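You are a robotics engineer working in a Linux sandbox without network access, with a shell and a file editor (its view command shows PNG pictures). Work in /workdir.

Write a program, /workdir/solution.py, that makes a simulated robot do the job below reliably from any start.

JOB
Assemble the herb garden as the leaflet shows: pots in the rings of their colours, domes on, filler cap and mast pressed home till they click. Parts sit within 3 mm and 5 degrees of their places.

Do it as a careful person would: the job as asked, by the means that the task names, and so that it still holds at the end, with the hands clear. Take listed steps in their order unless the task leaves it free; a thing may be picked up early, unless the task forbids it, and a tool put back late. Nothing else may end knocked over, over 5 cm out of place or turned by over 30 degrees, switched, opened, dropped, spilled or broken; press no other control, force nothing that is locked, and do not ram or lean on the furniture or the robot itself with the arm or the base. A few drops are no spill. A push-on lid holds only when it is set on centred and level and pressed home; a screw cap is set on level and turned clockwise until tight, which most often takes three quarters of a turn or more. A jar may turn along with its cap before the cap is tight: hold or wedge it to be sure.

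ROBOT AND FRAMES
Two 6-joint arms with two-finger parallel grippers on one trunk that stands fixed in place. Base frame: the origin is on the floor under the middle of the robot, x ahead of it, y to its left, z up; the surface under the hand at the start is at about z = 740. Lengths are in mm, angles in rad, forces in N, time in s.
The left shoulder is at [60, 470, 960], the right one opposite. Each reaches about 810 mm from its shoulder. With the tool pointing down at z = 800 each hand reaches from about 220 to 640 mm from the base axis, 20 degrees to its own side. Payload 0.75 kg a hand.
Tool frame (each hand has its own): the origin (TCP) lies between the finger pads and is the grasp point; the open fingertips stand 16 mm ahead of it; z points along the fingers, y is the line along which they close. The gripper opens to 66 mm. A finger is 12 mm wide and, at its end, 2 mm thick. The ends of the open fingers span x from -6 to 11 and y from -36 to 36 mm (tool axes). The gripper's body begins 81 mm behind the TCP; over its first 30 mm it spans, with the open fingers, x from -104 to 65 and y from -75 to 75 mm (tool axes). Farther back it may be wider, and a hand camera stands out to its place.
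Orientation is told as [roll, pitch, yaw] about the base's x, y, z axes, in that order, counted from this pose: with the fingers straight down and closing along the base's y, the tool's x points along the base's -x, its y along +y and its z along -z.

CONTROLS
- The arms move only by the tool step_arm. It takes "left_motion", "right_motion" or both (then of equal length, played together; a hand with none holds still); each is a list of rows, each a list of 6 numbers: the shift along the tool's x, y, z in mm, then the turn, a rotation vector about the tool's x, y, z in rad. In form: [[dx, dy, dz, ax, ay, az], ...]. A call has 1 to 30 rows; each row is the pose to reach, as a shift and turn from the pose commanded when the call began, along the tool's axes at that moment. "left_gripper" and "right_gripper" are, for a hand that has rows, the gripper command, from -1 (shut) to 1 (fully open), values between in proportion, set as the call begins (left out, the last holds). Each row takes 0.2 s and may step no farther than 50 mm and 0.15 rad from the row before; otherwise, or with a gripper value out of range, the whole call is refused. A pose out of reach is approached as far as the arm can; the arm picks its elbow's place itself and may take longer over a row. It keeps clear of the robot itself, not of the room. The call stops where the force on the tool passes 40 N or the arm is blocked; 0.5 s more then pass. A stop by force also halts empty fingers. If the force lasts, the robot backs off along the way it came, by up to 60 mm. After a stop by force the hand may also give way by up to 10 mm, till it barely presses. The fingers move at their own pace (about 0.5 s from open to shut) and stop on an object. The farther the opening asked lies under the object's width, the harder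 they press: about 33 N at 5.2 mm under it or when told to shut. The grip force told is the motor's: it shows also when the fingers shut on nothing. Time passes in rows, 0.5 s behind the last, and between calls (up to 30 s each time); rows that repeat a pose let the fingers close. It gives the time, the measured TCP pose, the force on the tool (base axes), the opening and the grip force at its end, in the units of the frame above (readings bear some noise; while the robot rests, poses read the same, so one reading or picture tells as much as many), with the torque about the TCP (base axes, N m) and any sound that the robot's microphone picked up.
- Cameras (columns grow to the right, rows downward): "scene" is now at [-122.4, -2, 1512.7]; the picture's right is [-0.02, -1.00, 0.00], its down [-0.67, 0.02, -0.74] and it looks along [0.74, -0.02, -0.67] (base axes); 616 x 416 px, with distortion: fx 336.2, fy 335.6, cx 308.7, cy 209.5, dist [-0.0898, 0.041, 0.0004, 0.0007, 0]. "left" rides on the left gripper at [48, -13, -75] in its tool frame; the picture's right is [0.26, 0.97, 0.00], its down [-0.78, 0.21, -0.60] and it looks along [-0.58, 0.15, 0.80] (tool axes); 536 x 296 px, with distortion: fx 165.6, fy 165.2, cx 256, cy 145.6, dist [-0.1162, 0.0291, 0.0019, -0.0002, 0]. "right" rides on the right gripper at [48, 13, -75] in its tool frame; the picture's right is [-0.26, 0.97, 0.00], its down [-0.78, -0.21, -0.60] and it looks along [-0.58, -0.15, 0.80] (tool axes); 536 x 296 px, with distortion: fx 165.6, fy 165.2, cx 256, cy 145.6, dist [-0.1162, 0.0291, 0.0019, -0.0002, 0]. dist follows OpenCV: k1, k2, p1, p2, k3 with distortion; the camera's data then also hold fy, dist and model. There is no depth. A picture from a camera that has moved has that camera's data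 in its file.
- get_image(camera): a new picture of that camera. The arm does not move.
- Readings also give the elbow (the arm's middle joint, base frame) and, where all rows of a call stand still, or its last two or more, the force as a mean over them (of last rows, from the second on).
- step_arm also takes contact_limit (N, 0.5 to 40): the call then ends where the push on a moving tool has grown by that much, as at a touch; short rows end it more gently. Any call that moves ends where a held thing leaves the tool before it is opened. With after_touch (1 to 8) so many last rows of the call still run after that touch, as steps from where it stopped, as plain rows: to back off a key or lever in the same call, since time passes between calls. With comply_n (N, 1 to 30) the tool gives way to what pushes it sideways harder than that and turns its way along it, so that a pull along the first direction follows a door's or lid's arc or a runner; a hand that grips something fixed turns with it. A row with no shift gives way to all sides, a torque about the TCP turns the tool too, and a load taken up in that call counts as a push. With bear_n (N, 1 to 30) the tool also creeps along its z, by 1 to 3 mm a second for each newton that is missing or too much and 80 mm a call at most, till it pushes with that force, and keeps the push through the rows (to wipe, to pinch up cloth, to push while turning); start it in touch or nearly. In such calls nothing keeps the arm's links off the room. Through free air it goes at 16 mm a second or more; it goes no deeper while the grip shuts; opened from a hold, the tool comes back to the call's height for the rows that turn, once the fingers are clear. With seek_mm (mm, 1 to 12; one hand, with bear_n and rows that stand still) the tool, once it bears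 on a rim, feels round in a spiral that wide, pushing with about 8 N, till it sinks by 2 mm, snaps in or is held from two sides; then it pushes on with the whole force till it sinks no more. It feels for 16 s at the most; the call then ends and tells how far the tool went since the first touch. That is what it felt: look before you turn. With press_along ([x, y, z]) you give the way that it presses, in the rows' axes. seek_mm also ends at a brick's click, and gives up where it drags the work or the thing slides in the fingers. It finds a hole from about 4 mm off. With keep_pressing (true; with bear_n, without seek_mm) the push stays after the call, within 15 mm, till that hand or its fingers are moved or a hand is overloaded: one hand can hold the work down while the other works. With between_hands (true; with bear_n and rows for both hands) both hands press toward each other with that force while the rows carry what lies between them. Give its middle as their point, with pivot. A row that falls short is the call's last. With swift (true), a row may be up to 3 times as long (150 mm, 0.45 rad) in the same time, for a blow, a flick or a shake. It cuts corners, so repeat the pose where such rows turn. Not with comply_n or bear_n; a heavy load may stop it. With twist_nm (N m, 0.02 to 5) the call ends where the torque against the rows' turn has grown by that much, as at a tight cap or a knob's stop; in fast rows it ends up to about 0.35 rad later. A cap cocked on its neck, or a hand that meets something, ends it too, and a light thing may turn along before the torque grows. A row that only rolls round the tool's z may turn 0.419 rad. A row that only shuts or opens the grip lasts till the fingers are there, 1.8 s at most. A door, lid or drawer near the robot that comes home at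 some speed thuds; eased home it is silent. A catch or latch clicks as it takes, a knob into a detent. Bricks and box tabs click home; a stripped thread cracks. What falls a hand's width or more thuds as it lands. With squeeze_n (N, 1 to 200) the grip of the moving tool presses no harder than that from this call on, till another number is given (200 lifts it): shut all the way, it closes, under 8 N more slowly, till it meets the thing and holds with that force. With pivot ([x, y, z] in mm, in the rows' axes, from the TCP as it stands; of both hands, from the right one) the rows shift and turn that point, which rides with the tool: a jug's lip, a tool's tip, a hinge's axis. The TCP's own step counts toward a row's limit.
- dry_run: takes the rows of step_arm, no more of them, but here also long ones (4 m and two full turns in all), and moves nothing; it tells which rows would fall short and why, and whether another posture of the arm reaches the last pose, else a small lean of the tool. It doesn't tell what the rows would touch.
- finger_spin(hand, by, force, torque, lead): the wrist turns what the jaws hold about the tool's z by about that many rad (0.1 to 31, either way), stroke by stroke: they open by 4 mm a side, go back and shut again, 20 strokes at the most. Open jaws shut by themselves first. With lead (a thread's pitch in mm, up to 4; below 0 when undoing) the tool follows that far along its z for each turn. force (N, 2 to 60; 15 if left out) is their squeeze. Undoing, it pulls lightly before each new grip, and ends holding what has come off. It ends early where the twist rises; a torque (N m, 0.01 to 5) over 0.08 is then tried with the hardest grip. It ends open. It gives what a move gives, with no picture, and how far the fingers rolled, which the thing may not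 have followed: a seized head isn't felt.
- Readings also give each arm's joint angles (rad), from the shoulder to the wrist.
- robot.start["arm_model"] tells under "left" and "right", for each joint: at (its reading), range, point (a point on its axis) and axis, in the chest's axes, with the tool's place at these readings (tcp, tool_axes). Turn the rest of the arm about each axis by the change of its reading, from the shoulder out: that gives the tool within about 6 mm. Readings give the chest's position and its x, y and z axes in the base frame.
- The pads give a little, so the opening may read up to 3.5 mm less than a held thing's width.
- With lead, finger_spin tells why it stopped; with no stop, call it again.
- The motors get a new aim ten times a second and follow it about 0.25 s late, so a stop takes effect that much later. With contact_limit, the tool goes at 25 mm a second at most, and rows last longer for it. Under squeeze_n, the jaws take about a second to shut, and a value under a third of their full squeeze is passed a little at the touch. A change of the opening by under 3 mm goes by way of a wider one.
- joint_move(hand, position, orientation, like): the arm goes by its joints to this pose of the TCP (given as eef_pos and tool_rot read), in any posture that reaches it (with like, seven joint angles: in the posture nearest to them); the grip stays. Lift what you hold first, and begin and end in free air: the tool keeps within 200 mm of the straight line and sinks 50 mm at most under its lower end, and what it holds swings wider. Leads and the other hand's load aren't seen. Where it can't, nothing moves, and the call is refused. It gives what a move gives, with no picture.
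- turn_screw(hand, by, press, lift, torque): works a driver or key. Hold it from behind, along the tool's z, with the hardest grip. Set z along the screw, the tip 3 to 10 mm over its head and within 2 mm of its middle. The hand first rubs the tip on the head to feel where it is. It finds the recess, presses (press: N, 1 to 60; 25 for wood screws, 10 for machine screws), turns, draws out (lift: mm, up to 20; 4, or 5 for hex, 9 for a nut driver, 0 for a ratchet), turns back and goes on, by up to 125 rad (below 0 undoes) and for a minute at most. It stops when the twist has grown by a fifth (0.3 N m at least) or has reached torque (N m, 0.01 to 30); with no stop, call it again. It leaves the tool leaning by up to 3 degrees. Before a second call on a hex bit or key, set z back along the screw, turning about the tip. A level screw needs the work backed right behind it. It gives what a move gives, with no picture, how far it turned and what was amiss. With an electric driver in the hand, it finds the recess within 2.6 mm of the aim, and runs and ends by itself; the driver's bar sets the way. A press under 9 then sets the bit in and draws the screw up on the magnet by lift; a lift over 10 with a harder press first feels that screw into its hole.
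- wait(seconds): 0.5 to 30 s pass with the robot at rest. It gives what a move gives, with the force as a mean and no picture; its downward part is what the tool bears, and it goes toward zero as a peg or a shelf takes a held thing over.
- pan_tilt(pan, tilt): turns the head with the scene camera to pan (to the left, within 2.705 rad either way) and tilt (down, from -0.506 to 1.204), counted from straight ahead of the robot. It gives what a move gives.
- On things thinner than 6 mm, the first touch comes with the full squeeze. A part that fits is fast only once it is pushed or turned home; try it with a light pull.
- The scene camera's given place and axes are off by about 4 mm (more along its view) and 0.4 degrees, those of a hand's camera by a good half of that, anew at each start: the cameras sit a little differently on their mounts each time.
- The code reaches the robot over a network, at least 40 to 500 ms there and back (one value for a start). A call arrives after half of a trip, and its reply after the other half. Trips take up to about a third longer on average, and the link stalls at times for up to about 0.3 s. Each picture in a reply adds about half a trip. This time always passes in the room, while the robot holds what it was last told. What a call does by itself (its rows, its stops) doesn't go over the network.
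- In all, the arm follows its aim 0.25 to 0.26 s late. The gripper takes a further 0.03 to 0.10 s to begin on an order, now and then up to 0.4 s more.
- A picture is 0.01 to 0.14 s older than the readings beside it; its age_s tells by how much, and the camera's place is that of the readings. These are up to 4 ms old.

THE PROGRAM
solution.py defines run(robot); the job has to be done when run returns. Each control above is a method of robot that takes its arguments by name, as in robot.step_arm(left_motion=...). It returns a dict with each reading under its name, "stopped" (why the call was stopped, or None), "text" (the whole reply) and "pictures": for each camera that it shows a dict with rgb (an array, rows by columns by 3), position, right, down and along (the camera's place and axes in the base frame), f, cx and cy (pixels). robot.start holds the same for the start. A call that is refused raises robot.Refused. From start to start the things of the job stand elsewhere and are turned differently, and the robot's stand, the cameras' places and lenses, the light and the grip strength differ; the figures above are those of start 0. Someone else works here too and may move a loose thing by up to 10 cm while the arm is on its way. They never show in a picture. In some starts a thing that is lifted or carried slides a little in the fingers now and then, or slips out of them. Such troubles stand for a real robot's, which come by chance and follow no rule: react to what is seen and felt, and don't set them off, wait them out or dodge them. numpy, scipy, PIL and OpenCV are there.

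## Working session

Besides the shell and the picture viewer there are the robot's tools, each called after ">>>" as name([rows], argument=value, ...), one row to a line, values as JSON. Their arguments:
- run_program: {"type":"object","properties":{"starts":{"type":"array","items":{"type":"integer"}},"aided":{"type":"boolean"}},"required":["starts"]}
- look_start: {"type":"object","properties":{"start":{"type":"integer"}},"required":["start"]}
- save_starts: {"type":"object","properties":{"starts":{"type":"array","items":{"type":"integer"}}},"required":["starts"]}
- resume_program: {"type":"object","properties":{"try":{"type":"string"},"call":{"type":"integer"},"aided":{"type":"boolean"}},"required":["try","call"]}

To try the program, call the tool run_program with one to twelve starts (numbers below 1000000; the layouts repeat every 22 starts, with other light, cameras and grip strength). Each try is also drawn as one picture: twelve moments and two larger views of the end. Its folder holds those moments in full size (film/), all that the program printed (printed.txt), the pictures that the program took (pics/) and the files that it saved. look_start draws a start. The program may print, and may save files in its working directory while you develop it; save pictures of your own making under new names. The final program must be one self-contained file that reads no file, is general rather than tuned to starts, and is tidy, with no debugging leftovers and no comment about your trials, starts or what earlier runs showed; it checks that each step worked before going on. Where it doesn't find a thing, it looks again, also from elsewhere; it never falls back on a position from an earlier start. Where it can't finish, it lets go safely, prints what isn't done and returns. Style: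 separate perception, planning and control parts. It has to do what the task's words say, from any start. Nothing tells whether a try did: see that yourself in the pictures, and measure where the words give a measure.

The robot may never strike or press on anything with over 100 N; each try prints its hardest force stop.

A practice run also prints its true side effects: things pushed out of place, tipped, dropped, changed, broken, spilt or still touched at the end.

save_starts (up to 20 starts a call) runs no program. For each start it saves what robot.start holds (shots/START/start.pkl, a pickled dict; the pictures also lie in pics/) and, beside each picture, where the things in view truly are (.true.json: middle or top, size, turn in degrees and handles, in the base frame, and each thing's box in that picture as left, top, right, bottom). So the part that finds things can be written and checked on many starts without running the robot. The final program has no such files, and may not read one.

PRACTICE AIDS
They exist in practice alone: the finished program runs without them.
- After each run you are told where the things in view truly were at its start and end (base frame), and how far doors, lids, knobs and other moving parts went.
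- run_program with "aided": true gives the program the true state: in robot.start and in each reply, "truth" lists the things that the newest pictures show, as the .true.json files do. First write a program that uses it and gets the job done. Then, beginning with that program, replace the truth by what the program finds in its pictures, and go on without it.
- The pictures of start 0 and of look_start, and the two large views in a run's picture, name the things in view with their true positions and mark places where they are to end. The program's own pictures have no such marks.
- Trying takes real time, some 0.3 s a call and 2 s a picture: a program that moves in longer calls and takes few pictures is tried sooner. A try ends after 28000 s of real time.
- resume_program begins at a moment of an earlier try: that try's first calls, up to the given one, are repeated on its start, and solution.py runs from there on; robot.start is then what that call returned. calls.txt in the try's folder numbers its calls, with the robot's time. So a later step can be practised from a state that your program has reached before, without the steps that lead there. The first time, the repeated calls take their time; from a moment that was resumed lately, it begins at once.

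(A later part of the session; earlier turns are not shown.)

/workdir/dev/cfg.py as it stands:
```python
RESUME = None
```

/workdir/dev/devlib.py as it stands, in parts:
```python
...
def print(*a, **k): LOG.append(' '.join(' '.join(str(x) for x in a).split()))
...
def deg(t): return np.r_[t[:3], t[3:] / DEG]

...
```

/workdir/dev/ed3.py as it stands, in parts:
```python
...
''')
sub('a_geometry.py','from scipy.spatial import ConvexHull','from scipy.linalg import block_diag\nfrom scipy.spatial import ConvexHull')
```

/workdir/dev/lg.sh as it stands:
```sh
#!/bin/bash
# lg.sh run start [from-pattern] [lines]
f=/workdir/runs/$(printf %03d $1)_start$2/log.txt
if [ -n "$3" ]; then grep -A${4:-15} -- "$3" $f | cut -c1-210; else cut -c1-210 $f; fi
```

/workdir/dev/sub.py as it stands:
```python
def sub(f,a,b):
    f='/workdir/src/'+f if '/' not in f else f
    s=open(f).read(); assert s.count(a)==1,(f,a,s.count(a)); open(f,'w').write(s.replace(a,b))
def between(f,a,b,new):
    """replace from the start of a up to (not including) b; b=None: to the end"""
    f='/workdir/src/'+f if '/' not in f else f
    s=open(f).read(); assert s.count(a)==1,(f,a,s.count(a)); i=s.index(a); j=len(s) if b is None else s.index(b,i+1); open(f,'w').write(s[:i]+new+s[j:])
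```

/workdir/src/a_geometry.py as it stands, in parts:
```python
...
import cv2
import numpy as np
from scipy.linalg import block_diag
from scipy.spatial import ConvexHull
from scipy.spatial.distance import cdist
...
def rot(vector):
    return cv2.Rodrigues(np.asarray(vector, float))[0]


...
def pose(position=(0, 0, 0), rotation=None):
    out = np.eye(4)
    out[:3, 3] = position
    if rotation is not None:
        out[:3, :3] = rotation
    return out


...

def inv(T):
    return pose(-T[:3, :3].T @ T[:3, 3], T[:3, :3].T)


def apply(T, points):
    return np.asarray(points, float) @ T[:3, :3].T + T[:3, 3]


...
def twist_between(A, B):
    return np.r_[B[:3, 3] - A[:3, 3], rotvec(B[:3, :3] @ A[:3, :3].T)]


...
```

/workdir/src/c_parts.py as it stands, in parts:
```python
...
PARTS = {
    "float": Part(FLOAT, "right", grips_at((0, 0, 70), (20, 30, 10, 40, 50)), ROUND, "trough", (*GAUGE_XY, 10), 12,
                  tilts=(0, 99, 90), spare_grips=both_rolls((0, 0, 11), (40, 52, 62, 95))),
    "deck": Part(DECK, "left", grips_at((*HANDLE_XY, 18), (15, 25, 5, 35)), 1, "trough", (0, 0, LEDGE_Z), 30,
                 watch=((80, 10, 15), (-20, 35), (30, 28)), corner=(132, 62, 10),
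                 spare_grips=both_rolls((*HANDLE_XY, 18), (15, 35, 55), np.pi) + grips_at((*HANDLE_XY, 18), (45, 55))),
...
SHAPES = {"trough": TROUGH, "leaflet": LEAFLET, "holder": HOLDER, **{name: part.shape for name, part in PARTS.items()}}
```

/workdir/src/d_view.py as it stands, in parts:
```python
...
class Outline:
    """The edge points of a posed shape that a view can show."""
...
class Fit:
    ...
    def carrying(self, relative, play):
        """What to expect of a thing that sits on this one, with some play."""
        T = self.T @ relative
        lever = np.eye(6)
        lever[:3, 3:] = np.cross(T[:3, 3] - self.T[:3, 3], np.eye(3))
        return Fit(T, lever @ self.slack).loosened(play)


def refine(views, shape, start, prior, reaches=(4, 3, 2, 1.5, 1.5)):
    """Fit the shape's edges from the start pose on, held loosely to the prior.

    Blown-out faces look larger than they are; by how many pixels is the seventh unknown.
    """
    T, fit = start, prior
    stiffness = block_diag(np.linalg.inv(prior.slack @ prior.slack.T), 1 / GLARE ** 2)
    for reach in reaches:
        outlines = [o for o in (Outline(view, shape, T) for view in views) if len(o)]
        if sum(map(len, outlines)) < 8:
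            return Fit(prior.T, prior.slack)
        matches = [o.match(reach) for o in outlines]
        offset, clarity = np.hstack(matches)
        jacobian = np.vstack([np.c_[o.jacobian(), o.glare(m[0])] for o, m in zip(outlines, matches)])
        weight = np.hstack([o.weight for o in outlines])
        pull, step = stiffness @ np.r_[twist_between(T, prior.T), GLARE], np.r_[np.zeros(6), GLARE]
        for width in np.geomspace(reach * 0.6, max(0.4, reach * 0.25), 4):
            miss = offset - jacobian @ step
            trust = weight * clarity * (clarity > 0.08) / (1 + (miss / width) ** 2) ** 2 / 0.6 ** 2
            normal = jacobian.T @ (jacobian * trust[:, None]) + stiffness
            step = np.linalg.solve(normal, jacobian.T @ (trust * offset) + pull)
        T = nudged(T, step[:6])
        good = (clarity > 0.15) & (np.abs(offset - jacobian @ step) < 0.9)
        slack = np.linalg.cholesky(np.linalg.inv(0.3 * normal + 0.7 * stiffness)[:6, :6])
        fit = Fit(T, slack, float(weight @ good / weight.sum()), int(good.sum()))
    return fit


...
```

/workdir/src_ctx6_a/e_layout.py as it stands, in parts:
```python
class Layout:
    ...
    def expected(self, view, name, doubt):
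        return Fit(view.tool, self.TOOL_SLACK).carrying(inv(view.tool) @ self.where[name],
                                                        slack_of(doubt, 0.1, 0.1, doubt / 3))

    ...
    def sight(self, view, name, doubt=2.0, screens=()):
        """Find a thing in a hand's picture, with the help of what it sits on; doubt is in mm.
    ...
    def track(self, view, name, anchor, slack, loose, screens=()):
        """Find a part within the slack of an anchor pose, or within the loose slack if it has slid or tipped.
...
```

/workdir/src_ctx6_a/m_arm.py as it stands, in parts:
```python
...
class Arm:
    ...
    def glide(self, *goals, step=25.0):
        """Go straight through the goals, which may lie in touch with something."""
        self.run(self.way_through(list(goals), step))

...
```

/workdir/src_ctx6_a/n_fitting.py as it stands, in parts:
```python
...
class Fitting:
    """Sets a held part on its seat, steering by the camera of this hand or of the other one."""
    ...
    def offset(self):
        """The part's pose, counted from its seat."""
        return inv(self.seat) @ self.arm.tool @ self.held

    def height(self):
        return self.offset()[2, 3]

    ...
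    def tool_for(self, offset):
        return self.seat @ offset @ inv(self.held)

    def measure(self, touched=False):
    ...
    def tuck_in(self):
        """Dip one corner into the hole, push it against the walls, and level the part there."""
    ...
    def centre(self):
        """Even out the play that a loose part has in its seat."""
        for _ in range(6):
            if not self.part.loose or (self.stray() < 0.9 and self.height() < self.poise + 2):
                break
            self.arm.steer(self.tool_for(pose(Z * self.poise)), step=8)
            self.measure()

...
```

```bash
cd /workdir/dev; ./lg.sh 28 316 "== lamp:" 75 | cut -c1-190
```

```text
== lamp: call 335, t=727
v152 close_in lamp [-0.09 -0.05 -0.04 -0.38 0.33 -0.09] lean 35 lamp 0.79/166 | lamp 0.79/136 | lamp 0.69/106
v153 holds lamp opening 41.4 tilt 0.9 slip [ 0.08 -0.33 -0.12] 0.2 lamp 0.73/103 | lamp 0.71/99
v154 holds lamp opening 41.4 tilt 0.4 slip [-0.02 -0.07 -0.11] 0.1 lamp 0.78/108 | lamp 0.80/118
v155 off [ 3.24 1.64 45.71] rot [-0.3 0.9 -0.51] F [0.2, 0.9, -2.0] trough 0.92/22 | mast 0.89/45 | lamp 0.88/140 TRUE [ 3.34 2.4 45. ] tilt 0
v156 off [ 3.39 1.39 44.35] rot [ 0.13 0.23 -0.19] F [-0.8, 1.6, -0.3] trough 0.80/135 | mast 0.92/168 | lamp 0.66/119 | lamp 0.66/119 TRUE [ 4.52 1.63 43. ] tilt 0
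v157 holds lamp opening 41.4 tilt 0.8 slip [ 0.03 0. -0.13] 0.1 lamp 0.82/110
v158 off [ 2.42 -0.78 31.12] rot [ 0.45 0.49 -0.41] F [4.4, -2.0, 1.5] trough 0.81/138 | mast 0.86/155 | lamp 0.71/132 | lamp 0.72/133 TRUE [ 2.98 -0.74 30. ] tilt 1
v159 off [-0.04 0.24 28.26] rot [ 0.46 0.41 -0.17] F [2.3, -2.9, 0.1] trough 0.83/140 | mast 0.92/163 | lamp 0.72/137 | lamp 0.72/138 TRUE [ 0.61 0.8 27. ] tilt 1
v160 off [-1. 0.35 27.12] rot [0.19 0.83 0.25] F [1.2, -2.0, 0.0] trough 0.54/31 | mast 0.73/134 | lamp 0.87/130 TRUE [ 0.61 0.8 27. ] tilt 1
v161 holds lamp opening 41.4 tilt 0.9 slip [ 0.23 -0.06 -0.1 ] 0.1 lamp 0.74/103 | lamp 0.71/97
v162 off [-1.28 0.57 20.22] rot [-0.31 0.33 0.03] F [4.8, -5.1, -0.4] trough 0.97/30 | mast 0.75/130 | lamp 0.87/140 TRUE [ 0.61 0.8 19. ] tilt 1
v163 holds lamp opening 41.4 tilt 1.0 slip [-0.11 0.02 -0.12] 0.1 lamp 0.81/113
v164 off [-1.51 0.33 5.7 ] rot [-0.43 -0.22 -0.09] F [0.7, 0.0, 1.3] trough 0.94/88 | mast 0.75/104 | lamp 0.92/151 TRUE [-0.16 -0.39 5. ] tilt 1
v165 off [-1.06 0.25 42.2 ] rot [-0.59 -0.24 -0.01] F [1.0, -2.1, 0.9] trough 0.94/15 | mast 0.77/139 | lamp 0.91/132 TRUE [-1.35 0.38 41. ] tilt 1
v166 off [-0.5 0.28 41.35] rot [-0.28 -0.22 0.12] F [1.0, -0.1, 1.0] trough 0.94/15 | mast 0.77/137 | lamp 0.92/132 TRUE [-0.37 0.59 40. ] tilt 2
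v167 off [-0.56 -0.08 33.62] rot [-0.19 -0.12 0.13] F [1.4, -1.0, 0.7] trough 0.79/21 | mast 0.71/131 | lamp 0.88/130 TRUE [-0.16 -0.39 32. ] tilt 2
v168 off [-1.4 -0.53 31.57] rot [ 0.38 -0.53 0.28] F [0.8, -0.5, 0.2] trough 0.79/136 | mast 0.86/153 | lamp 0.70/134 | lamp 0.71/137 TRUE [-0.16 -0.39 30. ] tilt 2
v169 off [-0.6 1. 35.66] rot [ 0.35 -0.35 -0.17] F [0.1, -1.5, -0.4] trough 0.80/136 | mast 0.94/167 | lamp 0.65/122 | lamp 0.67/127 TRUE [ 0.61 0.8 35. ] tilt 1
v170 off [-0.48 0.86 32.99] rot [ 0.23 -0.11 0.03] F [1.5, -2.1, 1.2] trough 0.81/138 | mast 0.92/163 | lamp 0.69/130 | lamp 0.69/131 TRUE [ 0.61 0.8 31. ] tilt 1
v171 off [-1.44 0.53 30.29] rot [0.32 0.34 0.31] F [1.2, -2.0, 0.5] trough 0.45/23 | mast 0.76/135 | lamp 0.89/129 TRUE [-0.37 0.59 30. ] tilt 1
v172 off [-0.31 1.11 34.51] rot [0.07 0.09 0.02] F [2.5, -1.2, 0.6] trough 0.58/15 | mast 0.74/139 | lamp 0.88/126 TRUE [ 0.4 1.78 34. ] tilt 1
v173 off [-0.29 0.87 33.13] rot [ 0.29 -0.08 -0.08] F [-0.1, -0.2, 0.2] trough 0.81/139 | mast 0.84/161 | lamp 0.67/123 | lamp 0.70/129 TRUE [ 0.61 0.8 32. ] tilt 1
v174 holds lamp opening 41.6 tilt 1.6 slip [-1.11 0.23 0.11] 1.4 lamp 0.78/113 | lamp 0.82/117
v175 off [ 0.06 0.84 27.45] rot [-0.81 -1.69 -0.6 ] F [-0.3, 3.1, 10.1] trough 0.79/135 | mast 0.92/161 | lamp 0.72/130 | lamp 0.72/133 TRUE [ 0.61 0.8 27. ] tilt 3
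v176 off [-1.28 -0.05 41.41] rot [ 0.21 -0.69 -0.33] F [0.3, -0.3, 0.8] trough 0.82/140 | mast 0.90/162 | lamp 0.64/113 | lamp 0.64/113 TRUE [-0.37 0.59 41. ] tilt 1
v177 off [-1.24 1.27 33.48] rot [-0.1 -0.38 0.14] F [1.5, -0.7, 0.6] trough 0.82/139 | mast 0.87/161 | lamp 0.66/121 | lamp 0.66/123 TRUE [ 0.4 1.78 33. ] tilt 1
v178 off [ 0.28 -0.21 33.44] rot [-0.25 0.11 0.15] F [1.0, 0.0, 0.1] trough 0.81/139 | mast 0.89/161 | lamp 0.67/122 | lamp 0.67/122 TRUE [ 1.8 0.03 33. ] tilt 0
v179 off [ 0.78 -0.65 31.25] rot [-0.59 0.58 0.74] F [-0.5, -0.3, -0.2] trough 0.51/27 | mast 0.75/136 | lamp 0.88/131 TRUE [ 1.8 0.03 31. ] tilt 0
v180 holds lamp opening 41.5 tilt 1.3 slip [ 0.12 -0. -0.08] 1.4 lamp 0.63/95 | lamp 0.79/115 | lamp 0.80/116
v181 off [-0.54 1.35 28.48] rot [-2.86 -0.6 0.01] F [-0.5, 2.9, 9.9] trough 0.71/22 | mast 0.75/133 | lamp 0.88/136 TRUE [ 0.61 0.8 28. ] tilt 2
v182 off [ 1.74 -0.06 42.26] rot [-0.11 -0.18 0.21] F [1.2, -0.2, -0.2] trough 0.82/14 | mast 0.79/137 | lamp 0.91/127 TRUE [ 2.77 0.24 41. ] tilt 1
v183 off [ 1.88 -0.45 33.99] rot [ 0.16 0.18 -0.02] F [-0.3, -0.1, 0.1] trough 0.72/20 | mast 0.76/137 | lamp 0.89/131 TRUE [ 2.77 0.24 32. ] tilt 1
v184 off [ 1.35 0.44 32.01] rot [ 0.78 -0.1 -0.01] F [-1.3, 0.5, 0.1] trough 0.78/134 | mast 0.82/152 | lamp 0.70/126 | lamp 0.71/128 TRUE [ 1.8 0.03 31. ] tilt 2
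v185 holds lamp opening 41.5 tilt 0.7 slip [-0.07 0.08 0.1 ] 0.1 lamp 0.81/106
v186 off [ 0.06 0.86 29.55] rot [-0.35 -1.11 -0.5 ] F [4.3, -3.0, 3.8] trough 0.81/138 | mast 0.88/151 | lamp 0.72/133 | lamp 0.72/133 TRUE [ 0.61 0.8 28. ] tilt 1
v187 off [-0.3 1.17 39.82] rot [ 0.29 -0.07 -0.27] F [0.4, -0.9, 0.9] trough 0.80/137 | mast 0.90/163 | lamp 0.68/122 | lamp 0.69/124 TRUE [ 0.4 1.78 39. ] tilt 0
v188 off [-0.82 1.53 30.7 ] rot [ 0.09 -0.14 0.17] F [5.6, -4.0, 0.1] trough 0.80/136 | mast 0.87/158 | lamp 0.71/129 | lamp 0.72/133 TRUE [ 0.4 1.78 30. ] tilt 0
v189 off [-0.14 0.6 30.13] rot [-0.06 -0.44 0.3 ] F [3.7, -3.3, -0.6] trough 0.70/21 | mast 0.74/138 | lamp 0.89/129 TRUE [ 0.4 1.78 31. ] tilt 0
v190 holds lamp opening 41.5 tilt 9.3 slip [ 0.67 0.09 -2.62] 1.1 lamp 0.74/101 | lamp 0.73/101
v191 off [-0.95 -0.53 14.82] rot [ 0.98 -1.09 -0.4 ] F [1.4, -2.9, 1.6] trough 0.85/55 | mast 0.76/124 | lamp 0.79/124 | lamp 0.81/132 TRUE [-0.16 -0.39 17. ] tilt 1
v192 holds lamp opening 41.5 tilt 16.0 slip [ 1.96 -1.28 -3.33] 1.0 lamp 0.80/117
v193 off [-4.92 -0.61 7.78] rot [ 2.12 -5.82 -4.88] F [10.7, -13.0, 2.3] trough 0.67/57 | mast 0.77/119 | lamp 0.62/113 | lamp 0.41/81 TRUE [-1.14 -0.59 12. ] tilt 3
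lamp, attempt 1: the left arm cannot reach there
SETBACK
v194 holds lamp opening 41.6 tilt 34.8 slip [ 10.33 -12.98 -11.77] 1.3 lamp 0.59/83 | lamp 0.61/88
== lamp1: call 431, t=910
v195 search ['trough', 'holder'] missing []
v196 holds lamp opening 41.1 tilt 34.6 slip [ 14.07 -12.59 -12.84] 5.0 lamp 0.56/77 | lamp 0.62/88
v197 off [ -3.03 -28.5 17.59] rot [-0.79 -4.36 4.05] F [2.4, -1.5, -1.1] trough 0.72/72 | mast 0.61/132 | lamp 0.64/123 | lamp 0.62/120 TRUE [ 14.19 -19.83 32. ] tilt 7
lamp, attempt 2: the lamp is not seen in the hand
SETBACK trough 0.82/141 | mast 0.83/157 | lamp 0.21/30 | lamp 0.30/46
v199 holds lamp opening 41.1 tilt 34.7 slip [ 12.02 -14.47 -15.83] 1.2 lamp 0.64/106 | lamp 0.63/102
== lamp2: call 447, t=958
v200 search ['trough', 'holder'] missing []
v201 holds lamp opening 41.1 tilt 34.5 slip [ 14.06 -11.98 -13.71] 4.4 lamp 0.50/80 | lamp 0.61/92
v202 off [ 4.39 -26.85 20.69] rot [-1.02 -1.94 5.33] F [2.6, -3.2, -0.7] trough 0.62/5 | mast 0.55/58 | lamp 0.37/70 | lamp 0.49/86 | lamp 0.50/88 TRUE [ 18.67 -16.83 36. ] tilt 10
lamp, attempt 3: the lamp is not seen in the hand
SETBACK trough 0.79/140 | mast 0.84/154 | lamp 0.23/34 | lamp 0.31/50
v204 holds lamp opening 41.1 tilt 35.0 slip [ 14.05 -11.11 -13.23] 0.7 lamp 0.48/75 | lamp 0.51/78
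v205 holds lamp opening 41.1 tilt 35.0 slip [ 13.69 -12.29 -12.58] 0.2 lamp 0.54/79 | lamp 0.53/80
put down [('lamp', '(566 313 740) tilt 0')] lean 45
== lamp3: call 469, t=1038
v206 search ['trough', 'holder', 'lamp'] missing []
v207 search ['lamp'] missing []
inspected lamp [545.79 267.38 755. ] (562 302 740) tilt 0 TRUE [([555.0, 265.0, 755.0], 0)]
v211 close_in lamp [-0.2 -0.21 -1.67 -0.05 0.21 -0.19] lean 45 lamp 0.89/161 | lamp 0.88/167 | lamp 0.90/143 | lamp 0.90/146
v212 holds lamp opening 23.5 tilt 0.4 slip [0.26 0.14 0.19] 0.3 lamp 0.91/118
v213 holds lamp opening 23.5 tilt 0.4 slip [ 0.09 -0.16 -0.21] 0.2 lamp 0.83/106
v214 off [ 1.63 -0.85 47.11] rot [-0.35 0.06 -0.49] F [2.7, -6.2, -0.5] trough 0.89/94 | mast 0.82/115 | lamp 0.95/164 TRUE [ 2.98 -0.74 46. ] tilt 0
v215 off [ 2.33 -1.39 48.26] rot [-0.21 -0.27 -0.7 ] F [2.9, -4.3, -0.4] trough 0.85/156 | mast 0.88/164 | lamp 0.67/110 | lamp 0.68/111 TRUE [ 2. -0.95 47. ] tilt 0
v216 holds lamp opening 23.5 tilt 0.0 slip [-0.02 -0.01 0.08] 0.1 lamp 0.79/103 | lamp 0.81/96
v217 off [ 0.75 -0.2 42.18] rot [-0.08 -0.07 -0.19] F [0.4, -1.5, 0.6] trough 0.83/151 | mast 0.90/167 | lamp 0.69/119 | lamp 0.69/119 TRUE [ 0.82 -0.18 41. ] tilt 0
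v218 off [-0.21 -0.44 32.71] rot [ 0.01 -0.05 -0.32] F [-1.2, 1.5, -0.5] trough 0.81/149 | mast 0.77/149 | lamp 0.70/126 | lamp 0.72/130 TRUE [ 0.82 -0.18 32. ] tilt 1
v219 off [-0.15 0.12 31.41] rot [-0.12 0.2 -0.12] F [-1.8, 0.7, -0.7] trough 0.93/93 | mast 0.80/97 | lamp 0.92/164 TRUE [-0.37 0.59 31. ] tilt 1
v220 holds lamp opening 23.5 tilt 1.4 slip [1.2 0.1 0.07] 2.3 lamp 0.79/96 | lamp 0.80/97
```

```bash
cd /workdir/dev; ./lg.sh 28 321 "== deck:" 62 | cut -c1-190; grep -l seek_mm *.py
```

```text
== deck: call 78, t=157
v35 close_in deck [ 0.31 -0.98 0.42 0.07 0.12 0.13] lean 5 deck 0.95/312 | deck 0.97/277 | deck 0.97/251
v36 holds deck opening 11.5 tilt 0.3 slip [-0.01 -0.07 -0.45] 0.3 deck 0.97/180
v37 holds deck opening 11.5 tilt 0.4 slip [-0.03 -0.03 0.14] 0.1 deck 0.98/182
v38 off [-0.01 -1.5 45.2 ] rot [0.36 0.85 0.12] F [-0.4, 0.8, -0.8] trough 0.80/85 | deck 0.79/288 | deck 0.79/288 TRUE [ 1.33 -1.7 45. ] tilt 1
v39 off [-0.08 -1.75 43.95] rot [0.37 0.92 0.12] F [-0.6, 0.1, -0.6] trough 0.81/143 | deck 0.85/367 TRUE [ 1.33 -1.7 44. ] tilt 1
v40 holds deck opening 11.5 tilt 0.8 slip [-0.1 -0.44 -0.59] 0.4 deck 0.93/169
v41 off [-0.55 -0.66 36.44] rot [ 0.23 0.12 -0.06] F [-1.2, 2.8, -1.1] trough 0.80/138 | deck 0.88/375 TRUE [ 0.01 -1.2 36. ] tilt 0
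v42 off [-0.51 1.58 33.16] rot [-0.2 0.02 0. ] F [-0.6, 0.5, -0.2] trough 0.69/119 | deck 0.90/390 TRUE [ 0.11 1.04 33. ] tilt 0
v43 off [ 0.5 -0.9 30.52] rot [-0.48 0.01 -0.22] F [-0.3, 0.8, -1.4] trough 0.83/152 | deck 0.90/404 TRUE [ 0.93 -0.79 30. ] tilt 0
v44 off [ 0.05 0.41 34.76] rot [ 0.22 -0.04 0. ] F [1.2, -1.9, -0.1] trough 0.79/135 | deck 0.87/370 TRUE [ 0.52 0.12 34. ] tilt 1
v45 holds deck opening 11.5 tilt 2.9 slip [ 0.19 0.7 -0.61] 1.7 deck 0.86/156
v46 off [ 3.71 5.52 10.25] rot [-1.45 -2.05 -0.14] F [4.8, -6.5, 1.6] trough 0.65/141 | deck 0.79/358 | deck 0.78/353 TRUE [ 2.95 4.49 10. ] tilt 3
v47 off [ 1.11 1.1 38.88] rot [ 0.18 0.13 -0. ] F [0.0, -3.0, -0.4] trough 0.68/115 | deck 0.89/380 TRUE [ 2.35 0.94 38. ] tilt 0
v48 off [ 0.88 -1.19 31.47] rot [-0.01 0.26 0.1 ] F [0.5, -1.4, -0.9] trough 0.79/135 | deck 0.88/390 TRUE [ 0.93 -0.79 31. ] tilt 0
v49 off [-0.39 -0.17 33.08] rot [0.09 0.38 0.09] F [1.1, -2.6, -1.4] trough 0.78/132 | deck 0.88/380 TRUE [ 0.52 0.12 33. ] tilt 0
v50 holds deck opening 11.5 tilt 2.6 slip [ 0.05 -0.12 0.43] 0.9 deck 0.92/169
v51 off [ 3.94 3.9 10.43] rot [-1.07 -1.56 -0. ] F [3.3, -4.9, 1.0] trough 0.70/112 | deck 0.74/330 | deck 0.74/330 TRUE [ 2.85 2.26 10. ] tilt 3
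v52 off [-0.74 -1.2 35.43] rot [ 0.25 0.65 -0.04] F [1.7, -3.6, 0.1] trough 0.81/145 | deck 0.88/380 TRUE [ 0.01 -1.2 35. ] tilt 1
v53 off [ 0.41 0.45 32.66] rot [-0.05 0.09 -0.07] F [2.0, -3.7, -1.3] trough 0.77/129 | deck 0.88/386 TRUE [ 1.43 0.53 32. ] tilt 0
v54 holds deck opening 11.5 tilt 2.7 slip [-0.03 -0.06 0.39] 0.5 deck 0.95/178
v55 off [ 4.06 3.65 10.43] rot [-1.07 -1.5 -0.04] F [4.9, -6.6, 1.5] trough 0.72/112 | deck 0.76/345 | deck 0.76/345 TRUE [ 2.85 2.26 10. ] tilt 2
v56 off [ 0.3 -1.57 35.65] rot [ 0.22 0.46 -0.03] F [2.8, -4.4, -0.8] trough 0.80/139 | deck 0.88/383 TRUE [ 1.33 -1.7 35. ] tilt 1
v57 off [ 2.21 1.1 36.13] rot [ 0.02 -0.19 -0.1 ] F [2.5, -3.4, 0.1] trough 0.64/105 | deck 0.90/388 TRUE [ 3.26 1.34 36. ] tilt 0
v58 off [ 1.86 -0.88 32.4 ] rot [-0.65 0.02 -0.22] F [1.4, -2.2, -1.2] trough 0.84/153 | deck 0.88/389 TRUE [ 2.75 0.02 32. ] tilt 0
v59 off [ 0.21 1.56 36.31] rot [ 0.21 -0.28 0.29] F [2.0, -2.0, -0.2] trough 0.70/125 | deck 0.88/383 TRUE [ 1.03 1.44 36. ] tilt 1
v60 off [ 1.99 0.48 35.5 ] rot [ 0.04 0.06 -0.04] F [1.9, -2.6, -0.8] trough 0.77/129 | deck 0.90/387 TRUE [ 2.75 0.02 35. ] tilt 0
v61 holds deck opening 11.5 tilt 2.7 slip [-0.07 -0.02 0.36] 0.3 deck 0.95/178
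v62 off [ 4.38 4. 10.2 ] rot [-0.92 -1.34 -0.03] F [4.1, -5.9, 2.0] trough 0.69/108 | deck 0.75/339 | deck 0.74/338 TRUE [ 3.77 2.66 10. ] tilt 2
v63 off [-0.31 0.51 36.87] rot [ 0.14 0.48 -0.03] F [2.2, -4.1, 0.2] trough 0.75/132 | deck 0.89/383 TRUE [ 1.43 0.53 37. ] tilt 1
v64 holds deck opening 11.5 tilt 2.7 slip [ 0.12 -0.09 0.11] 0.2 deck 0.94/176
v65 off [ 4.86 4.54 10.53] rot [-1.01 -1.21 0.15] F [4.7, -6.9, 2.1] trough 0.65/107 | deck 0.72/327 | deck 0.72/327 TRUE [ 4.68 3.07 10. ] tilt 2
v66 off [-1.97 0.14 37.85] rot [0.36 0.53 0. ] F [2.5, -3.9, -0.7] trough 0.78/136 | deck 0.88/377 TRUE [-0.8 0.63 38. ] tilt 1
v67 holds deck opening 11.5 tilt 2.8 slip [ 0.02 0.04 -0. ] 0.4 deck 0.95/179
v68 off [ 4.28 3.83 10.14] rot [-0.96 -1.39 -0.01] F [3.6, -7.1, 2.1] trough 0.68/109 | deck 0.74/330 | deck 0.74/330 TRUE [ 3.77 2.66 10. ] tilt 2
v69 off [-0.8 -1.47 36.81] rot [0.24 0.58 0.35] F [2.3, -4.6, -1.4] trough 0.81/144 | deck 0.87/373 TRUE [ 0.93 -0.79 37. ] tilt 1
v70 off [ 0.06 -1.55 32.44] rot [-0.04 0.14 0.14] F [2.6, -5.2, -0.9] trough 0.80/140 | deck 0.90/394 TRUE [ 1.33 -1.7 32. ] tilt 0
v71 holds deck opening 11.5 tilt 2.7 slip [ 0.02 -0.02 0.02] 0.3 deck 0.94/175
v72 off [4.95 3.08 9.44] rot [-0.73 -1.73 -0.36] F [4.5, -6.8, 0.7] trough 0.83/126 | deck 0.75/342 | deck 0.75/338 TRUE [ 3.77 2.66 10. ] tilt 2
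deck, attempt 1: the deck does not go in
SETBACK
v73 holds deck opening 11.5 tilt 2.4 slip [ 0.05 -0.02 0.52] 0.6 deck 0.91/169
== deck1: call 168, t=311
v74 search ['trough', 'holder'] missing []
v75 holds deck opening 11.5 tilt 0.9 slip [-0.08 -0.02 -0.24] 0.6 deck 0.94/170
v76 off [ 0.39 -0.46 51.54] rot [0.17 0.72 0.22] F [0.7, -0.6, -0.1] trough 0.90/109 | deck 0.79/298 | deck 0.80/299 TRUE [ 1.84 -0.38 51. ] tilt 1
v77 off [ 1.4 -1.09 50.13] rot [0.21 0.84 0.27] F [1.0, 1.1, -1.2] trough 0.84/157 | deck 0.82/353 TRUE [ 1.33 -1.7 50. ] tilt 1
v78 holds deck opening 11.5 tilt 0.5 slip [-0.01 -0.15 -0.6 ] 0.5 deck 0.95/178
v79 off [ 0.89 0.72 40.89] rot [ 0.01 -0.12 -0.06] F [0.8, -1.9, 0.5] trough 0.76/126 | deck 0.84/358 TRUE [ 1.43 0.53 40. ] tilt 0
v80 off [-0.75 -0.54 33.03] rot [ 0.16 0.22 -0.08] F [-1.4, 1.4, -1.0] trough 0.80/137 | deck 0.88/385 TRUE [-0.39 -0.28 33. ] tilt 0
v81 off [-0.64 -1.01 31.64] rot [0.07 0.41 0.09] F [-3.1, 2.9, -2.0] trough 0.83/144 | deck 0.86/378 TRUE [-0.9 -1.6 31. ] tilt 1
v82 off [-1.09 -0.56 31.57] rot [0.31 0.27 0.09] F [-0.9, 3.1, -1.4] trough 0.81/137 | deck 0.85/379 TRUE [-1.31 -0.69 31. ] tilt 1
v83 off [ 0.47 -0.07 32.42] rot [-0.03 0.34 -0.1 ] F [1.5, -2.2, 0.2] trough 0.81/136 | deck 0.85/379 TRUE [ 0.52 0.12 32. ] tilt 0
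v84 holds deck opening 11.5 tilt 2.9 slip [ 0.12 0.45 -0.64] 1.2 deck 0.90/168
v85 off [ 3.98 3.93 10.79] rot [-1.37 -1.99 -0.1 ] F [4.1, -6.0, 2.2] trough 0.72/113 | deck 0.76/334 | deck 0.76/335 TRUE [ 2.85 2.26 10. ] tilt 3
v86 off [-0.86 0.6 40.83] rot [ 0.02 -0.04 0.22] F [1.6, -2.6, -1.0] trough 0.77/131 | deck 0.85/370 TRUE [-0.8 0.63 40. ] tilt 0
v87 off [-0.07 1.16 37.87] rot [-0.03 -0.09 -0.08] F [0.3, 0.0, -0.3] trough 0.76/125 | deck 0.84/368 TRUE [ 0.11 1.04 37. ] tilt 0
v88 off [ 0.48 0.42 35.53] rot [-0.26 0.03 -0.05] F [0.0, -1.3, 0.2] trough 0.81/136 | deck 0.85/366 TRUE [ 0.52 0.12 35. ] tilt 0
v89 holds deck opening 11.5 tilt 1.0 slip [ 0.16 -0.25 1.18] 0.3 deck 0.96/146
v90 off [2.41 0.85 1.18] rot [-0.46 -0.24 -0.09] F [4.0, -6.9, 0.7] trough 0.66/220 | deck 0.89/286 TRUE [0.52 0.12 0. ] tilt 0
v91 seated [-0.5 -0.16 -0.55 0.21 -0.39 -0.09] trough 0.67/245 | deck 0.88/278
== cap: call 205, t=379
v95 close_in cap [-0.53 -0.25 -0.45 -0.06 0.26 0. ] lean 5 cap 0.91/83 | cap 0.90/85 | cap 0.85/81
```

```bash
cd /workdir; cp -r src src_ctx7_start; cd dev; cat sub.py; python - <<'E'
from sub import *
sub('a_geometry.py','''def inv(T):
    return pose(-T[:3, :3].T @ T[:3, 3], T[:3, :3].T)


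''','')
sub('a_geometry.py','''import numpy as np
''','''import numpy as np
from numpy.linalg import inv
''')
E
cd ../src; sed -i 's/np\.linalg\.inv(/inv(/g' *.py; grep -n "inv(" *.py | wc -l
cd ../dev; cat > e_tuck.py <<'E'

def _tuck(self):
    x, y, lip = self.part.corner
    rise = min(10.0, abs(y) / 5)
    depth, push = 2 + 0.4 * rise, 2 if self.part.loose else 3
    def tipped(height, outward, share):
        corner = np.array([x + outward * np.sign(x), y + outward * np.sign(y), lip + height])
        return self.tool_for(pose(corner, rot(share * rise / 2 * np.array([-1 / y, 1 / x, 0]))) @ pose((-x, -y, 0)))
    stages = [(3, -2.2, 1), (-depth, -2.2, 1), (-depth, push, 1), (-depth - 3, push, 0), (self.poise - lip, 0, 0)]
    goals = [tipped(*s) for s in stages]
    for s, g in zip(stages, goals):
        self.arm.glide(g, step=2.5)
        print('   stage', s, 'tool err', deg(twist_between(g, self.arm.tool)), 'corner by arm', apply(self.offset(), (x, y, 0)) - (x, y, lip))
        self.measure(touched=True)
        print('      corner seen', apply(self.offset(), (x, y, 0)) - (x, y, lip))
Fitting.tuck_in = _tuck
E
echo "RESUME = ('028_start321', 'deck', 1)" > cfg.py; ./build.sh devlib.py cfg.py e_tuck.py
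```

```text
def sub(f,a,b):
    f='/workdir/src/'+f if '/' not in f else f
    s=open(f).read(); assert s.count(a)==1,(f,a,s.count(a)); open(f,'w').write(s.replace(a,b))
def between(f,a,b,new):
    """replace from the start of a up to (not including) b; b=None: to the end"""
    f='/workdir/src/'+f if '/' not in f else f
    s=open(f).read(); assert s.count(a)==1,(f,a,s.count(a)); i=s.index(a); j=len(s) if b is None else s.index(b,i+1); open(f,'w').write(s[:i]+new+s[j:])
39
2359 solution.py
```

>>> resume_program(try="028_start321", call=78, aided=true)

```text
start 321: the program ran to its end; ended at 226 s after 49 calls; force stops 0; side effects: none; picture: runs/029_start321/film.png
truly, at the start (base frame, mm): herb trough middle [507.0, -27.0, 776.0], turned -120.0 degrees; float gauge middle [454.0, -234.0, 781.0], turned -95.0 degrees; pot deck middle [443.0, 314.0, 755.0], turned -83.0 degrees; basil pot middle [346.0, -282.0, 777.0], turned -124.0 degrees; seedling dome middle [448.0, -476.0, 761.0], turned -103.0 degrees; thyme pot middle [528.0, -243.0, 777.0], turned -100.0 degrees; seedling dome middle [714.0, -361.0, 761.0], turned -110.0 degrees; sage pot middle [442.0, -306.0, 777.0], turned -59.0 degrees; seedling dome middle [551.0, -428.0, 761.0], turned -122.0 degrees; grow lamp middle [628.0, 347.0, 755.0], turned -72.0 degrees; filler cap middle [457.0, -390.0, 748.0], turned -83.0 degrees; lamp mast middle [628.0, -261.0, 863.0], turned -95.0 degrees; mast holder middle [628.0, -261.0, 760.0], turned -95.0 degrees
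truly, at the end (base frame, mm): herb trough middle [377.0, -29.0, 776.0], turned -114.0 degrees; float gauge middle [345.0, -128.0, 791.0], turned -73.0 degrees; pot deck middle [360.0, -22.0, 817.0], turned -114.0 degrees; basil pot middle [346.0, -282.0, 777.0], turned -124.0 degrees; seedling dome middle [448.0, -476.0, 761.0], turned -103.0 degrees; thyme pot middle [528.0, -243.0, 777.0], turned -100.0 degrees; seedling dome middle [714.0, -361.0, 761.0], turned -110.0 degrees; sage pot middle [442.0, -306.0, 777.0], turned -59.0 degrees; seedling dome middle [551.0, -428.0, 761.0], turned -122.0 degrees; grow lamp middle [628.0, 347.0, 755.0], turned -72.0 degrees; filler cap middle [457.0, -390.0, 748.0], turned -83.0 degrees; lamp mast middle [628.0, -261.0, 863.0], turned -95.0 degrees; mast holder middle [628.0, -261.0, 760.0], turned -95.0 degrees
done
```

```bash
cd /workdir/dev; ./lg.sh 29 321 | cut -c1-190
```

```text
== deck: call 78, t=0
v3 close_in deck [ 0.91 -0.8 0.54 0.14 -0.01 0.07] lean 5 deck 0.95/310 | deck 0.97/279 | deck 0.97/247
v4 holds deck opening 11.6 tilt 0.5 slip [ 0.04 -0.11 -0.59] 0.3 deck 0.96/176
v5 holds deck opening 11.6 tilt 0.2 slip [-0.01 0.03 0.14] 0.1 deck 0.96/175
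v6 off [-0.41 -1.23 45.61] rot [0.34 0.84 0.45] F [1.6, 0.6, -1.1] trough 0.86/93 | deck 0.81/298 TRUE [ 0.01 -1.2 45. ] tilt 1
v7 off [-1.17 -1.55 44.02] rot [0.53 0.87 0.29] F [0.2, -0.2, -0.7] trough 0.83/152 | deck 0.89/375 TRUE [ 0.01 -1.2 44. ] tilt 1
v8 holds deck opening 11.6 tilt 0.8 slip [ 0.03 -0.35 -0.59] 0.4 deck 0.94/171
v9 off [-0.89 -1.97 34.74] rot [0.02 0.41 0.35] F [1.3, -1.5, 0.5] trough 0.84/152 | deck 0.90/390 TRUE [-0.49 -2.52 35. ] tilt 0
v10 off [-0.32 1.57 34.62] rot [-0.27 -0.47 -0.04] F [1.1, -0.7, 0.5] trough 0.68/113 | deck 0.91/393 TRUE [ 0.11 1.04 34. ] tilt 1
v11 off [ 0.34 1.26 35.22] rot [-0.16 -0.47 -0.02] F [2.3, -1.7, -0.4] trough 0.70/118 | deck 0.91/392 TRUE [ 1.43 0.53 35. ] tilt 1
v12 off [ 0.74 -0.07 35.32] rot [-0.06 -0.22 -0.05] F [1.3, -0.5, 0.2] trough 0.78/134 | deck 0.92/402 TRUE [ 1.84 -0.38 35. ] tilt 0
stage (3, -2.2, 1) tool err [-0.48 -0.97 -0.53 -0.19 -0.15 -0.04] corner by arm [-0.97 -2.19 3.13]
v13 holds deck opening 11.6 tilt 4.9 slip [-0.08 -0.33 -0.5 ] 0.3 deck 0.87/158
v14 off [ 1.85 -1.66 23.55] rot [ 1.15 4.39 -0.27] F [-4.4, 6.0, -1.9] trough 0.89/162 | deck 0.91/395 TRUE [ 0.93 -0.79 23. ] tilt 5
corner seen [ 2.06 -2.55 6.19]
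stage (-6.0, -2.2, 1) tool err [-0.29 -0.95 -0.22 -0.11 -0.11 -0.07] corner by arm [ 0.91 -3.53 -2.99]
v15 holds deck opening 11.6 tilt 4.9 slip [0.03 0.35 0.32] 0.2 deck 0.85/155
v16 off [ 2.49 -1.77 15.55] rot [ 1.06 4.72 -0.28] F [0.8, 0.0, 0.6] trough 0.88/186 | deck 0.88/361 TRUE [-0.39 -0.28 14. ] tilt 5
corner seen [ 2.72 -2.73 -1.95]
stage (-6.0, 3, 1) tool err [-0.57 3.62 -1.6 1.12 0.75 0.02] corner by arm [ 1.61 -1.5 -8.06]
v17 holds deck opening 11.6 tilt 5.8 slip [0.3 0.11 0.97] 1.5 deck 0.83/153
v18 off [ 2.84 1.09 13.08] rot [1.62 6.3 0.02] F [-9.5, 15.5, 0.5] trough 0.72/134 | deck 0.85/321 TRUE [ 0.62 2.36 11. ] tilt 7
corner seen [ 2.67 0.55 -7.49]
stage (-9.0, 3, 0) tool err [-0.27 3.17 -1. 1.02 0.48 0.06] corner by arm [ 1.52 -0.06 -9.89]
v19 holds deck opening 11.6 tilt 0.3 slip [ 0.14 0.45 -0.94] 0.6 deck 0.92/141
v20 off [2.15 1.44 1.22] rot [-0.41 0.47 0.02] F [-1.2, 3.5, 3.5] trough 0.67/227 | deck 0.90/286 TRUE [0.11 1.04 0. ] tilt 0
corner seen [ 2.13 1.49 -8.33]
stage (-10.0, 0, 0) tool err [ 1.08 -0.51 -0.03 0.08 -0.01 0.05] corner by arm [ 0.9 0.46 -5.79]
v21 holds deck opening 11.6 tilt 1.0 slip [-0.09 -0.24 0.9 ] 0.4 deck 0.94/139
v22 off [2.43 1.38 1.5 ] rot [-0.61 -0.28 -0.01] F [3.3, -4.0, 0.6] trough 0.73/216 | deck 0.89/278 TRUE [0.11 1.04 0. ] tilt 0
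corner seen [ 2.44 1.35 -6.78]
v23 holds deck opening 11.6 tilt 1.1 slip [ 0.03 -0.04 0.15] 0.1 deck 0.95/141
v24 off [2.34 1.48 1.37] rot [-0.64 -0.23 -0.03] F [3.3, -4.0, 0.6] trough 0.68/232 | deck 0.91/288 TRUE [0.11 1.04 0. ] tilt 0
v25 seated [ 0.41 0.86 -0.15 0.04 -0.37 -0.09] trough 0.72/265 | deck 0.89/288
{'float': 'TRUE [-0.54 -0.47 0. ] tilt 0', 'deck': 'TRUE [0.52 0.12 0. ] tilt 0'}
real 122 s
```

```bash
cd /workdir/dev; python - <<'E'
from sub import *
between('e_layout.py','        prior = self.expected(view, name, doubt)\n','    def track(','''        prior, backed_up = self.expected(view, name, doubt), True
        if name in self.fitted:
            base = self.sight(view, PARTS[name].base, doubt, screens)
            backed_up = base is not None
            prior = base.carrying(PARTS[name].seat, self.PLAY) if backed_up else prior
        fit = self.fit(view, name, prior, screens)
        if fit.support > 0.45 and fit.count > 20:
            return fit
        return prior if backed_up and len(Outline(view, SHAPES[name], prior.T)) < 70 else None

''')
between('n_fitting.py','    def tuck_in(self):','    def centre(self):','''    def tuck_in(self):
        """Dip one corner into the hole, push it against the walls, and level the part there."""
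        x, y, lip = self.part.corner
        rise = min(10.0, abs(y) / 5)
        depth, inset, push = 2 + 0.6 * rise, 1.7 + 0.18 * rise, 1.7 + 0.13 * rise

        def tipped(height, outward, share):
            corner = np.array([x + outward * np.sign(x), y + outward * np.sign(y), lip + height])
            return self.tool_for(pose(corner, rot(share * rise / 2 * np.array([-1 / y, 1 / x, 0]))) @ pose((-x, -y, 0)))

        dipped = tipped(-depth, -inset, 1)
        self.arm.glide(tipped(3, -inset, 1), dipped, dipped, tipped(-depth, push, 1),
                       tipped(-min(depth + 3, lip - 1), push, 0), tipped(self.poise - lip, 0, 0), step=2.5)

    def insert(self, aim):
        """Lower the part into its seat, and on down while it is in but not deep; tells whether it went in."""
        part = self.part
        if part.corner:
            self.tuck_in()
        else:
            self.arm.glide(self.tool_for(pose((*aim, part.entry - 11) if part.watch else Z * self.poise)), step=4)
        for extra in (0, 3, 6, 9):
            self.measure(touched=True)
            if self.height() < max(self.poise + 3.5, part.clicks * part.entry / 2):
                break
            if self.height() > (part.corner[2] if part.corner else part.entry) - 4:
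                return False
            self.arm.glide(self.tool_for(pose(Z * (self.poise - extra))), step=5)
        return True

''')
E
cat w5.py; cat base.py; cat u8.py
```

```text
from base import *
O=pickle.load(open('/tmp/tr.pkl','rb'))[::2]+pickle.load(open('/tmp/tr313.pkl','rb'))
def variant(src,*subs,tint=None):
    s=open(src+'/d_view.py').read()
    for a,b in subs: assert a in s,a; s=s.replace(a,b)
    exec(s,globals())
    TINT['rim']=tint or TINT['bright']
    c=open('/workdir/src/c_parts.py').read(); c=c[c.index('def trough_shape'):c.index('def deck_shape')]
    c=c.replace('RIM_Z, "bright", corner=10','RIM_Z, "rim", corner=10').replace('Y, "bright")','Y, "rim")').replace('side * X, "bright")','side * X, "rim")')
    exec(c,globals()); return trough_shape()
def test(name,shape):
    right=[];wrong=[];rng=np.random.default_rng(1)
    for o in O:
        v=View(o['pic'],o['camera']); v.blocked=o['blocked']; D=o['T']@inv(o['W']) if o['W'] is not None else np.eye(4)
        v.screens=[(SHAPES[n],D@T) for n,T in o['scr']]
        f=refine([v],shape,o['T'],Fit(o['T'],slack_of(3,2,.7,1))); right.append(f.support)
        if rng.uniform()<0.3:
            a=rng.uniform(0,6.28); T=shifted(o['T'],rng.uniform(30,80)*np.array([np.cos(a),np.sin(a),0]))
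            f=refine([v],shape,T,Fit(T,slack_of(3.6,2,.7,1.2))); wrong.append(f.support if f.count>20 else 0)
    right=np.array(right); wrong=np.array(wrong)
    print('%-14s right pct 0/2/5/15/50'%name,np.percentile(right,[0,2,5,15,50]),'wrong 50/80/95',np.percentile(wrong,[50,80,95]),'313:',right[-9:],flush=True)
base='log = np.log(255 * np.sqrt(light) + 12)'; N='/workdir/src'
if __name__=='__main__':
  test('old',variant('/workdir/src_ctx6_a'))
  test('glare',variant(N))
  test('glare+pow',variant(N,(base,base+' + 0.6*light**6')))
  test('glare+pow+rim',variant(N,(base,base+' + 0.6*light**6'),tint=(3,-1,1)))
import sys,glob,pickle,json
for f in sorted(glob.glob('/workdir/src/[a-y]_*.py')): exec(compile(open(f).read(),f,'exec'))
np.set_printoptions(precision=2,suppress=True,linewidth=200)
def draw(view,items,scale=3,crop=True,rot180=False,pad=15,size=None):
    im=cv2.resize(view.rgb.astype(np.uint8),None,fx=scale,fy=scale,interpolation=cv2.INTER_CUBIC)[:,:,::-1].copy()
    allp=[]
    for shape,T in items:
        o=Outline(view,shape,T)
        if not len(o): continue
        d,c=o.match(1.5)
        for p,dd,cc in zip(o.pixels,d,c):
            cv2.circle(im,tuple(np.rint((p+0.5)*scale-0.5).astype(int)),1,(0,255,0) if cc>0.15 and abs(dd)<0.9 else (0,0,255),-1)
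        allp.append(o.pixels)
    if crop and allp:
        a=np.vstack(allp); lo=((a.min(0)-pad).clip(0)*scale).astype(int); hi=((a.max(0)+pad)*scale).astype(int)
        im=im[lo[1]:hi[1],lo[0]:hi[0]]
    if rot180: im=im[::-1,::-1].copy()
    return im
def montage(ims,cols,out='/workdir/m.png',cell=(400,300),labels=None):
    w,h=cell; M=np.zeros((h*((len(ims)+cols-1)//cols),w*cols,3),np.uint8)
    for k,i in enumerate(ims):
        s=min(w/i.shape[1],h/i.shape[0]); i=cv2.resize(i,(max(1,int(i.shape[1]*s)),max(1,int(i.shape[0]*s))),interpolation=cv2.INTER_AREA if s<1 else cv2.INTER_LINEAR)
        if labels: cv2.putText(i,str(labels[k]),(2,12),0,0.45,(0,255,255),1)
        M[k//cols*h:k//cols*h+i.shape[0],k%cols*w:k%cols*w+i.shape[1]]=i
    cv2.imwrite(out,M)
R0=np.diag([-1.,1,-1])
def rotm(rpy): return Rotation.from_euler('xyz',rpy).as_matrix()@R0
_cams={}
def handcam(start,h):
    if (start,h) not in _cams:
        d=pickle.load(open(f'/workdir/shots/{start}/start.pkl','rb'))
        _cams[start,h]=HandCamera(d['pictures'][h],pose(d[h+'_eef_pos'],rotm(d[h+'_tool_rot'])),d[h+'_opening'])
    return _cams[start,h]
def load(run,start=''):
    p=glob.glob(f'/workdir/runs/{run:03d}_start{start}'+('' if start!='' else '*'))[0]; start=int(p.split('start')[1]); out=[]
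    for e in pickle.load(open(p+'/log.pkl','rb')):
        c=handcam(start,e['hand']); v=c.view(e['pic'],c.read_tool(e['pic']),e['read'][e['hand']+'_opening']); v.e=e; v.start=start; out.append(v)
    return out
def things(start):
    T={}
    for c in ['scene','left','right']:
        for t in json.load(open(f'/workdir/shots/{start}/pics/000_{c}.true.json'))['things']: T[(t['name'],tuple(t['centre']))]=t
    return list(T.values())
OFF={'herb trough':(0,-18.5),'grow lamp':(0,39.5)}
def tpose(t):
    T=upright(t['centre'][0],t['centre'][1],t['foot_top_z'][0],t['yaw']*DEG)
    return T@pose((*OFF.get(t['name'],(0,0)),0))
def true(start,name,i=0): return tpose([t for t in things(start) if t['name']==name][i])
NAMES = {'herb trough': 'trough', 'pot deck': 'deck', 'grow lamp': 'lamp', 'lamp mast': 'mast', 'mast holder': 'holder', 'float gauge': 'float', 'filler cap': 'cap', 'basil pot': 'green pot', 'thyme pot': 'yellow pot', 'sage pot': 'purple pot', 'seedling dome': 'dome'}
def tposes(truth):
    out={}; k=0
    for t in truth or []:
        n=NAMES.get(t['name'])
        if n is None: continue
        if n=='dome': n=list(RING_XY)[k]+' dome'; k+=1
        out[n]=tpose(t)
    return out
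def deg(t): return np.r_[t[:3],t[3:]/DEG]
def views(run,start):
    L=pickle.load(open(f'/workdir/runs/{run:03d}_start{start}/log.pkl','rb')); out=[]; cams={}
    for e in L['views']:
        if e['hand']=='scene': v=View(e['pic'])
        else:
            h=e['hand']
            if h not in cams:
                c=HandCamera.__new__(HandCamera); c.mount=e['mount']; w=View(e['pic'],pose(rotation=rot(X*np.pi))); c.size=w.rgb.shape[1::-1]
                px=np.stack(np.meshgrid(*(np.arange(0.5,n,2) for n in c.size)),-1); c.rays=apply(c.mount@w.camera,w.on_plane(px,-200)); c.masks={}; cams[h]=c
            v=cams[h].view(e['pic'],e['tool'],e['opening'])
        v.e=e; v.tag=e['tag']; v.hand=e['hand']; v.W=tposes(e['truth']); v.start=start; out.append(v)
    return out
def crop(v,p,r,scale=4):
    c=v.project(np.array(p,float)); k=max(8,int(r*v.focal[0]/norm(v.eye-p))); x,y=np.rint(c).astype(int)
    im=np.pad(v.rgb.astype(np.uint8),((400,400),(400,400),(0,0)))[np.clip(y,-200,500)+400-k:np.clip(y,-200,500)+400+k,np.clip(x,-200,700)+400-k:np.clip(x,-200,700)+400+k,::-1]
    im=cv2.resize(im,None,fx=scale,fy=scale,interpolation=cv2.INTER_CUBIC)
    return im if v.hand=='scene' else im[::-1,::-1].copy()
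def state(run,start,step):
    d=pickle.load(open(f'/workdir/runs/{run:03d}_start{start}/state_{step.replace(" ","_")}.pkl','rb')); job=Job.__new__(Job); b=job.body=Body.__new__(Body); job.layout=b.layout=Layout(); job.layout.__dict__.update(d['layout']); job.arms=b.arms={}; b.__dict__.update(d.get('body',{}))
    for s in d['arms']:
        a=job.arms[s]=Arm.__new__(Arm); a.__dict__.update(d['arms'][s])
    return job
def pic(run,start,name):
    p=f'/workdir/runs/{run:03d}_start{start}/pics/{name}'; d=json.load(open(p+'.json')); d['rgb']=cv2.imread(p+'.png')[:,:,::-1].copy(); return d
from base import *
import time
# all first scenes: plain search must be right; with handled=all no false fallen
part=int(sys.argv[1]); seen=set(); k=0
for p in sorted(glob.glob('/workdir/runs/0[12][0-9]_start*/log.pkl'))[::-1]:
    run,start=int(p.split('/')[-2][:3]),int(p.split('/')[-2].split('start')[1])
    if start in seen or run<14: continue
    try: V=views(run,start)
    except Exception as e: continue
    v=V[0]
    if v.hand!='scene' or not v.W or 'trough' not in v.W or v.W['trough'][0,3]<480: continue
    seen.add(start); k+=1
    if k%2!=part: continue
    W=v.W; W['holder']=W.get('mast')
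    for handled in (set(),set(PARTS)):
        L=Layout(); L.handled=handled; t0=time.time(); miss=search(L,v,[],list(SHAPES)); line=''
        d=(L.where['trough']-W['trough'])[:3,3]
        for n,T in L.where.items():
            if n=='leaflet' or (n not in W and 'dome' not in n): continue
            R=min((W[m] for m in W if 'dome' in m),key=lambda R:norm(T-R)) if 'dome' in n else W[n]
            e=deg(twist_between(R,T)); y=wrap(e[5],90) if n in('trough','deck','lamp','mast','holder') else 0
            if tilt_of(T)>.1: line+=' %s TILT %.0f'%(n,tilt_of(T)/DEG)
            elif norm((e[:3]-d)[:2])>6.5 or abs(y)>3: line+=' %s %.0f/%.0f'%(n,norm((e[:3]-d)[:2]),y)
        print(run,start,len(handled),'missing',miss,line,'%.0fs'%(time.time()-t0),flush=True)
```

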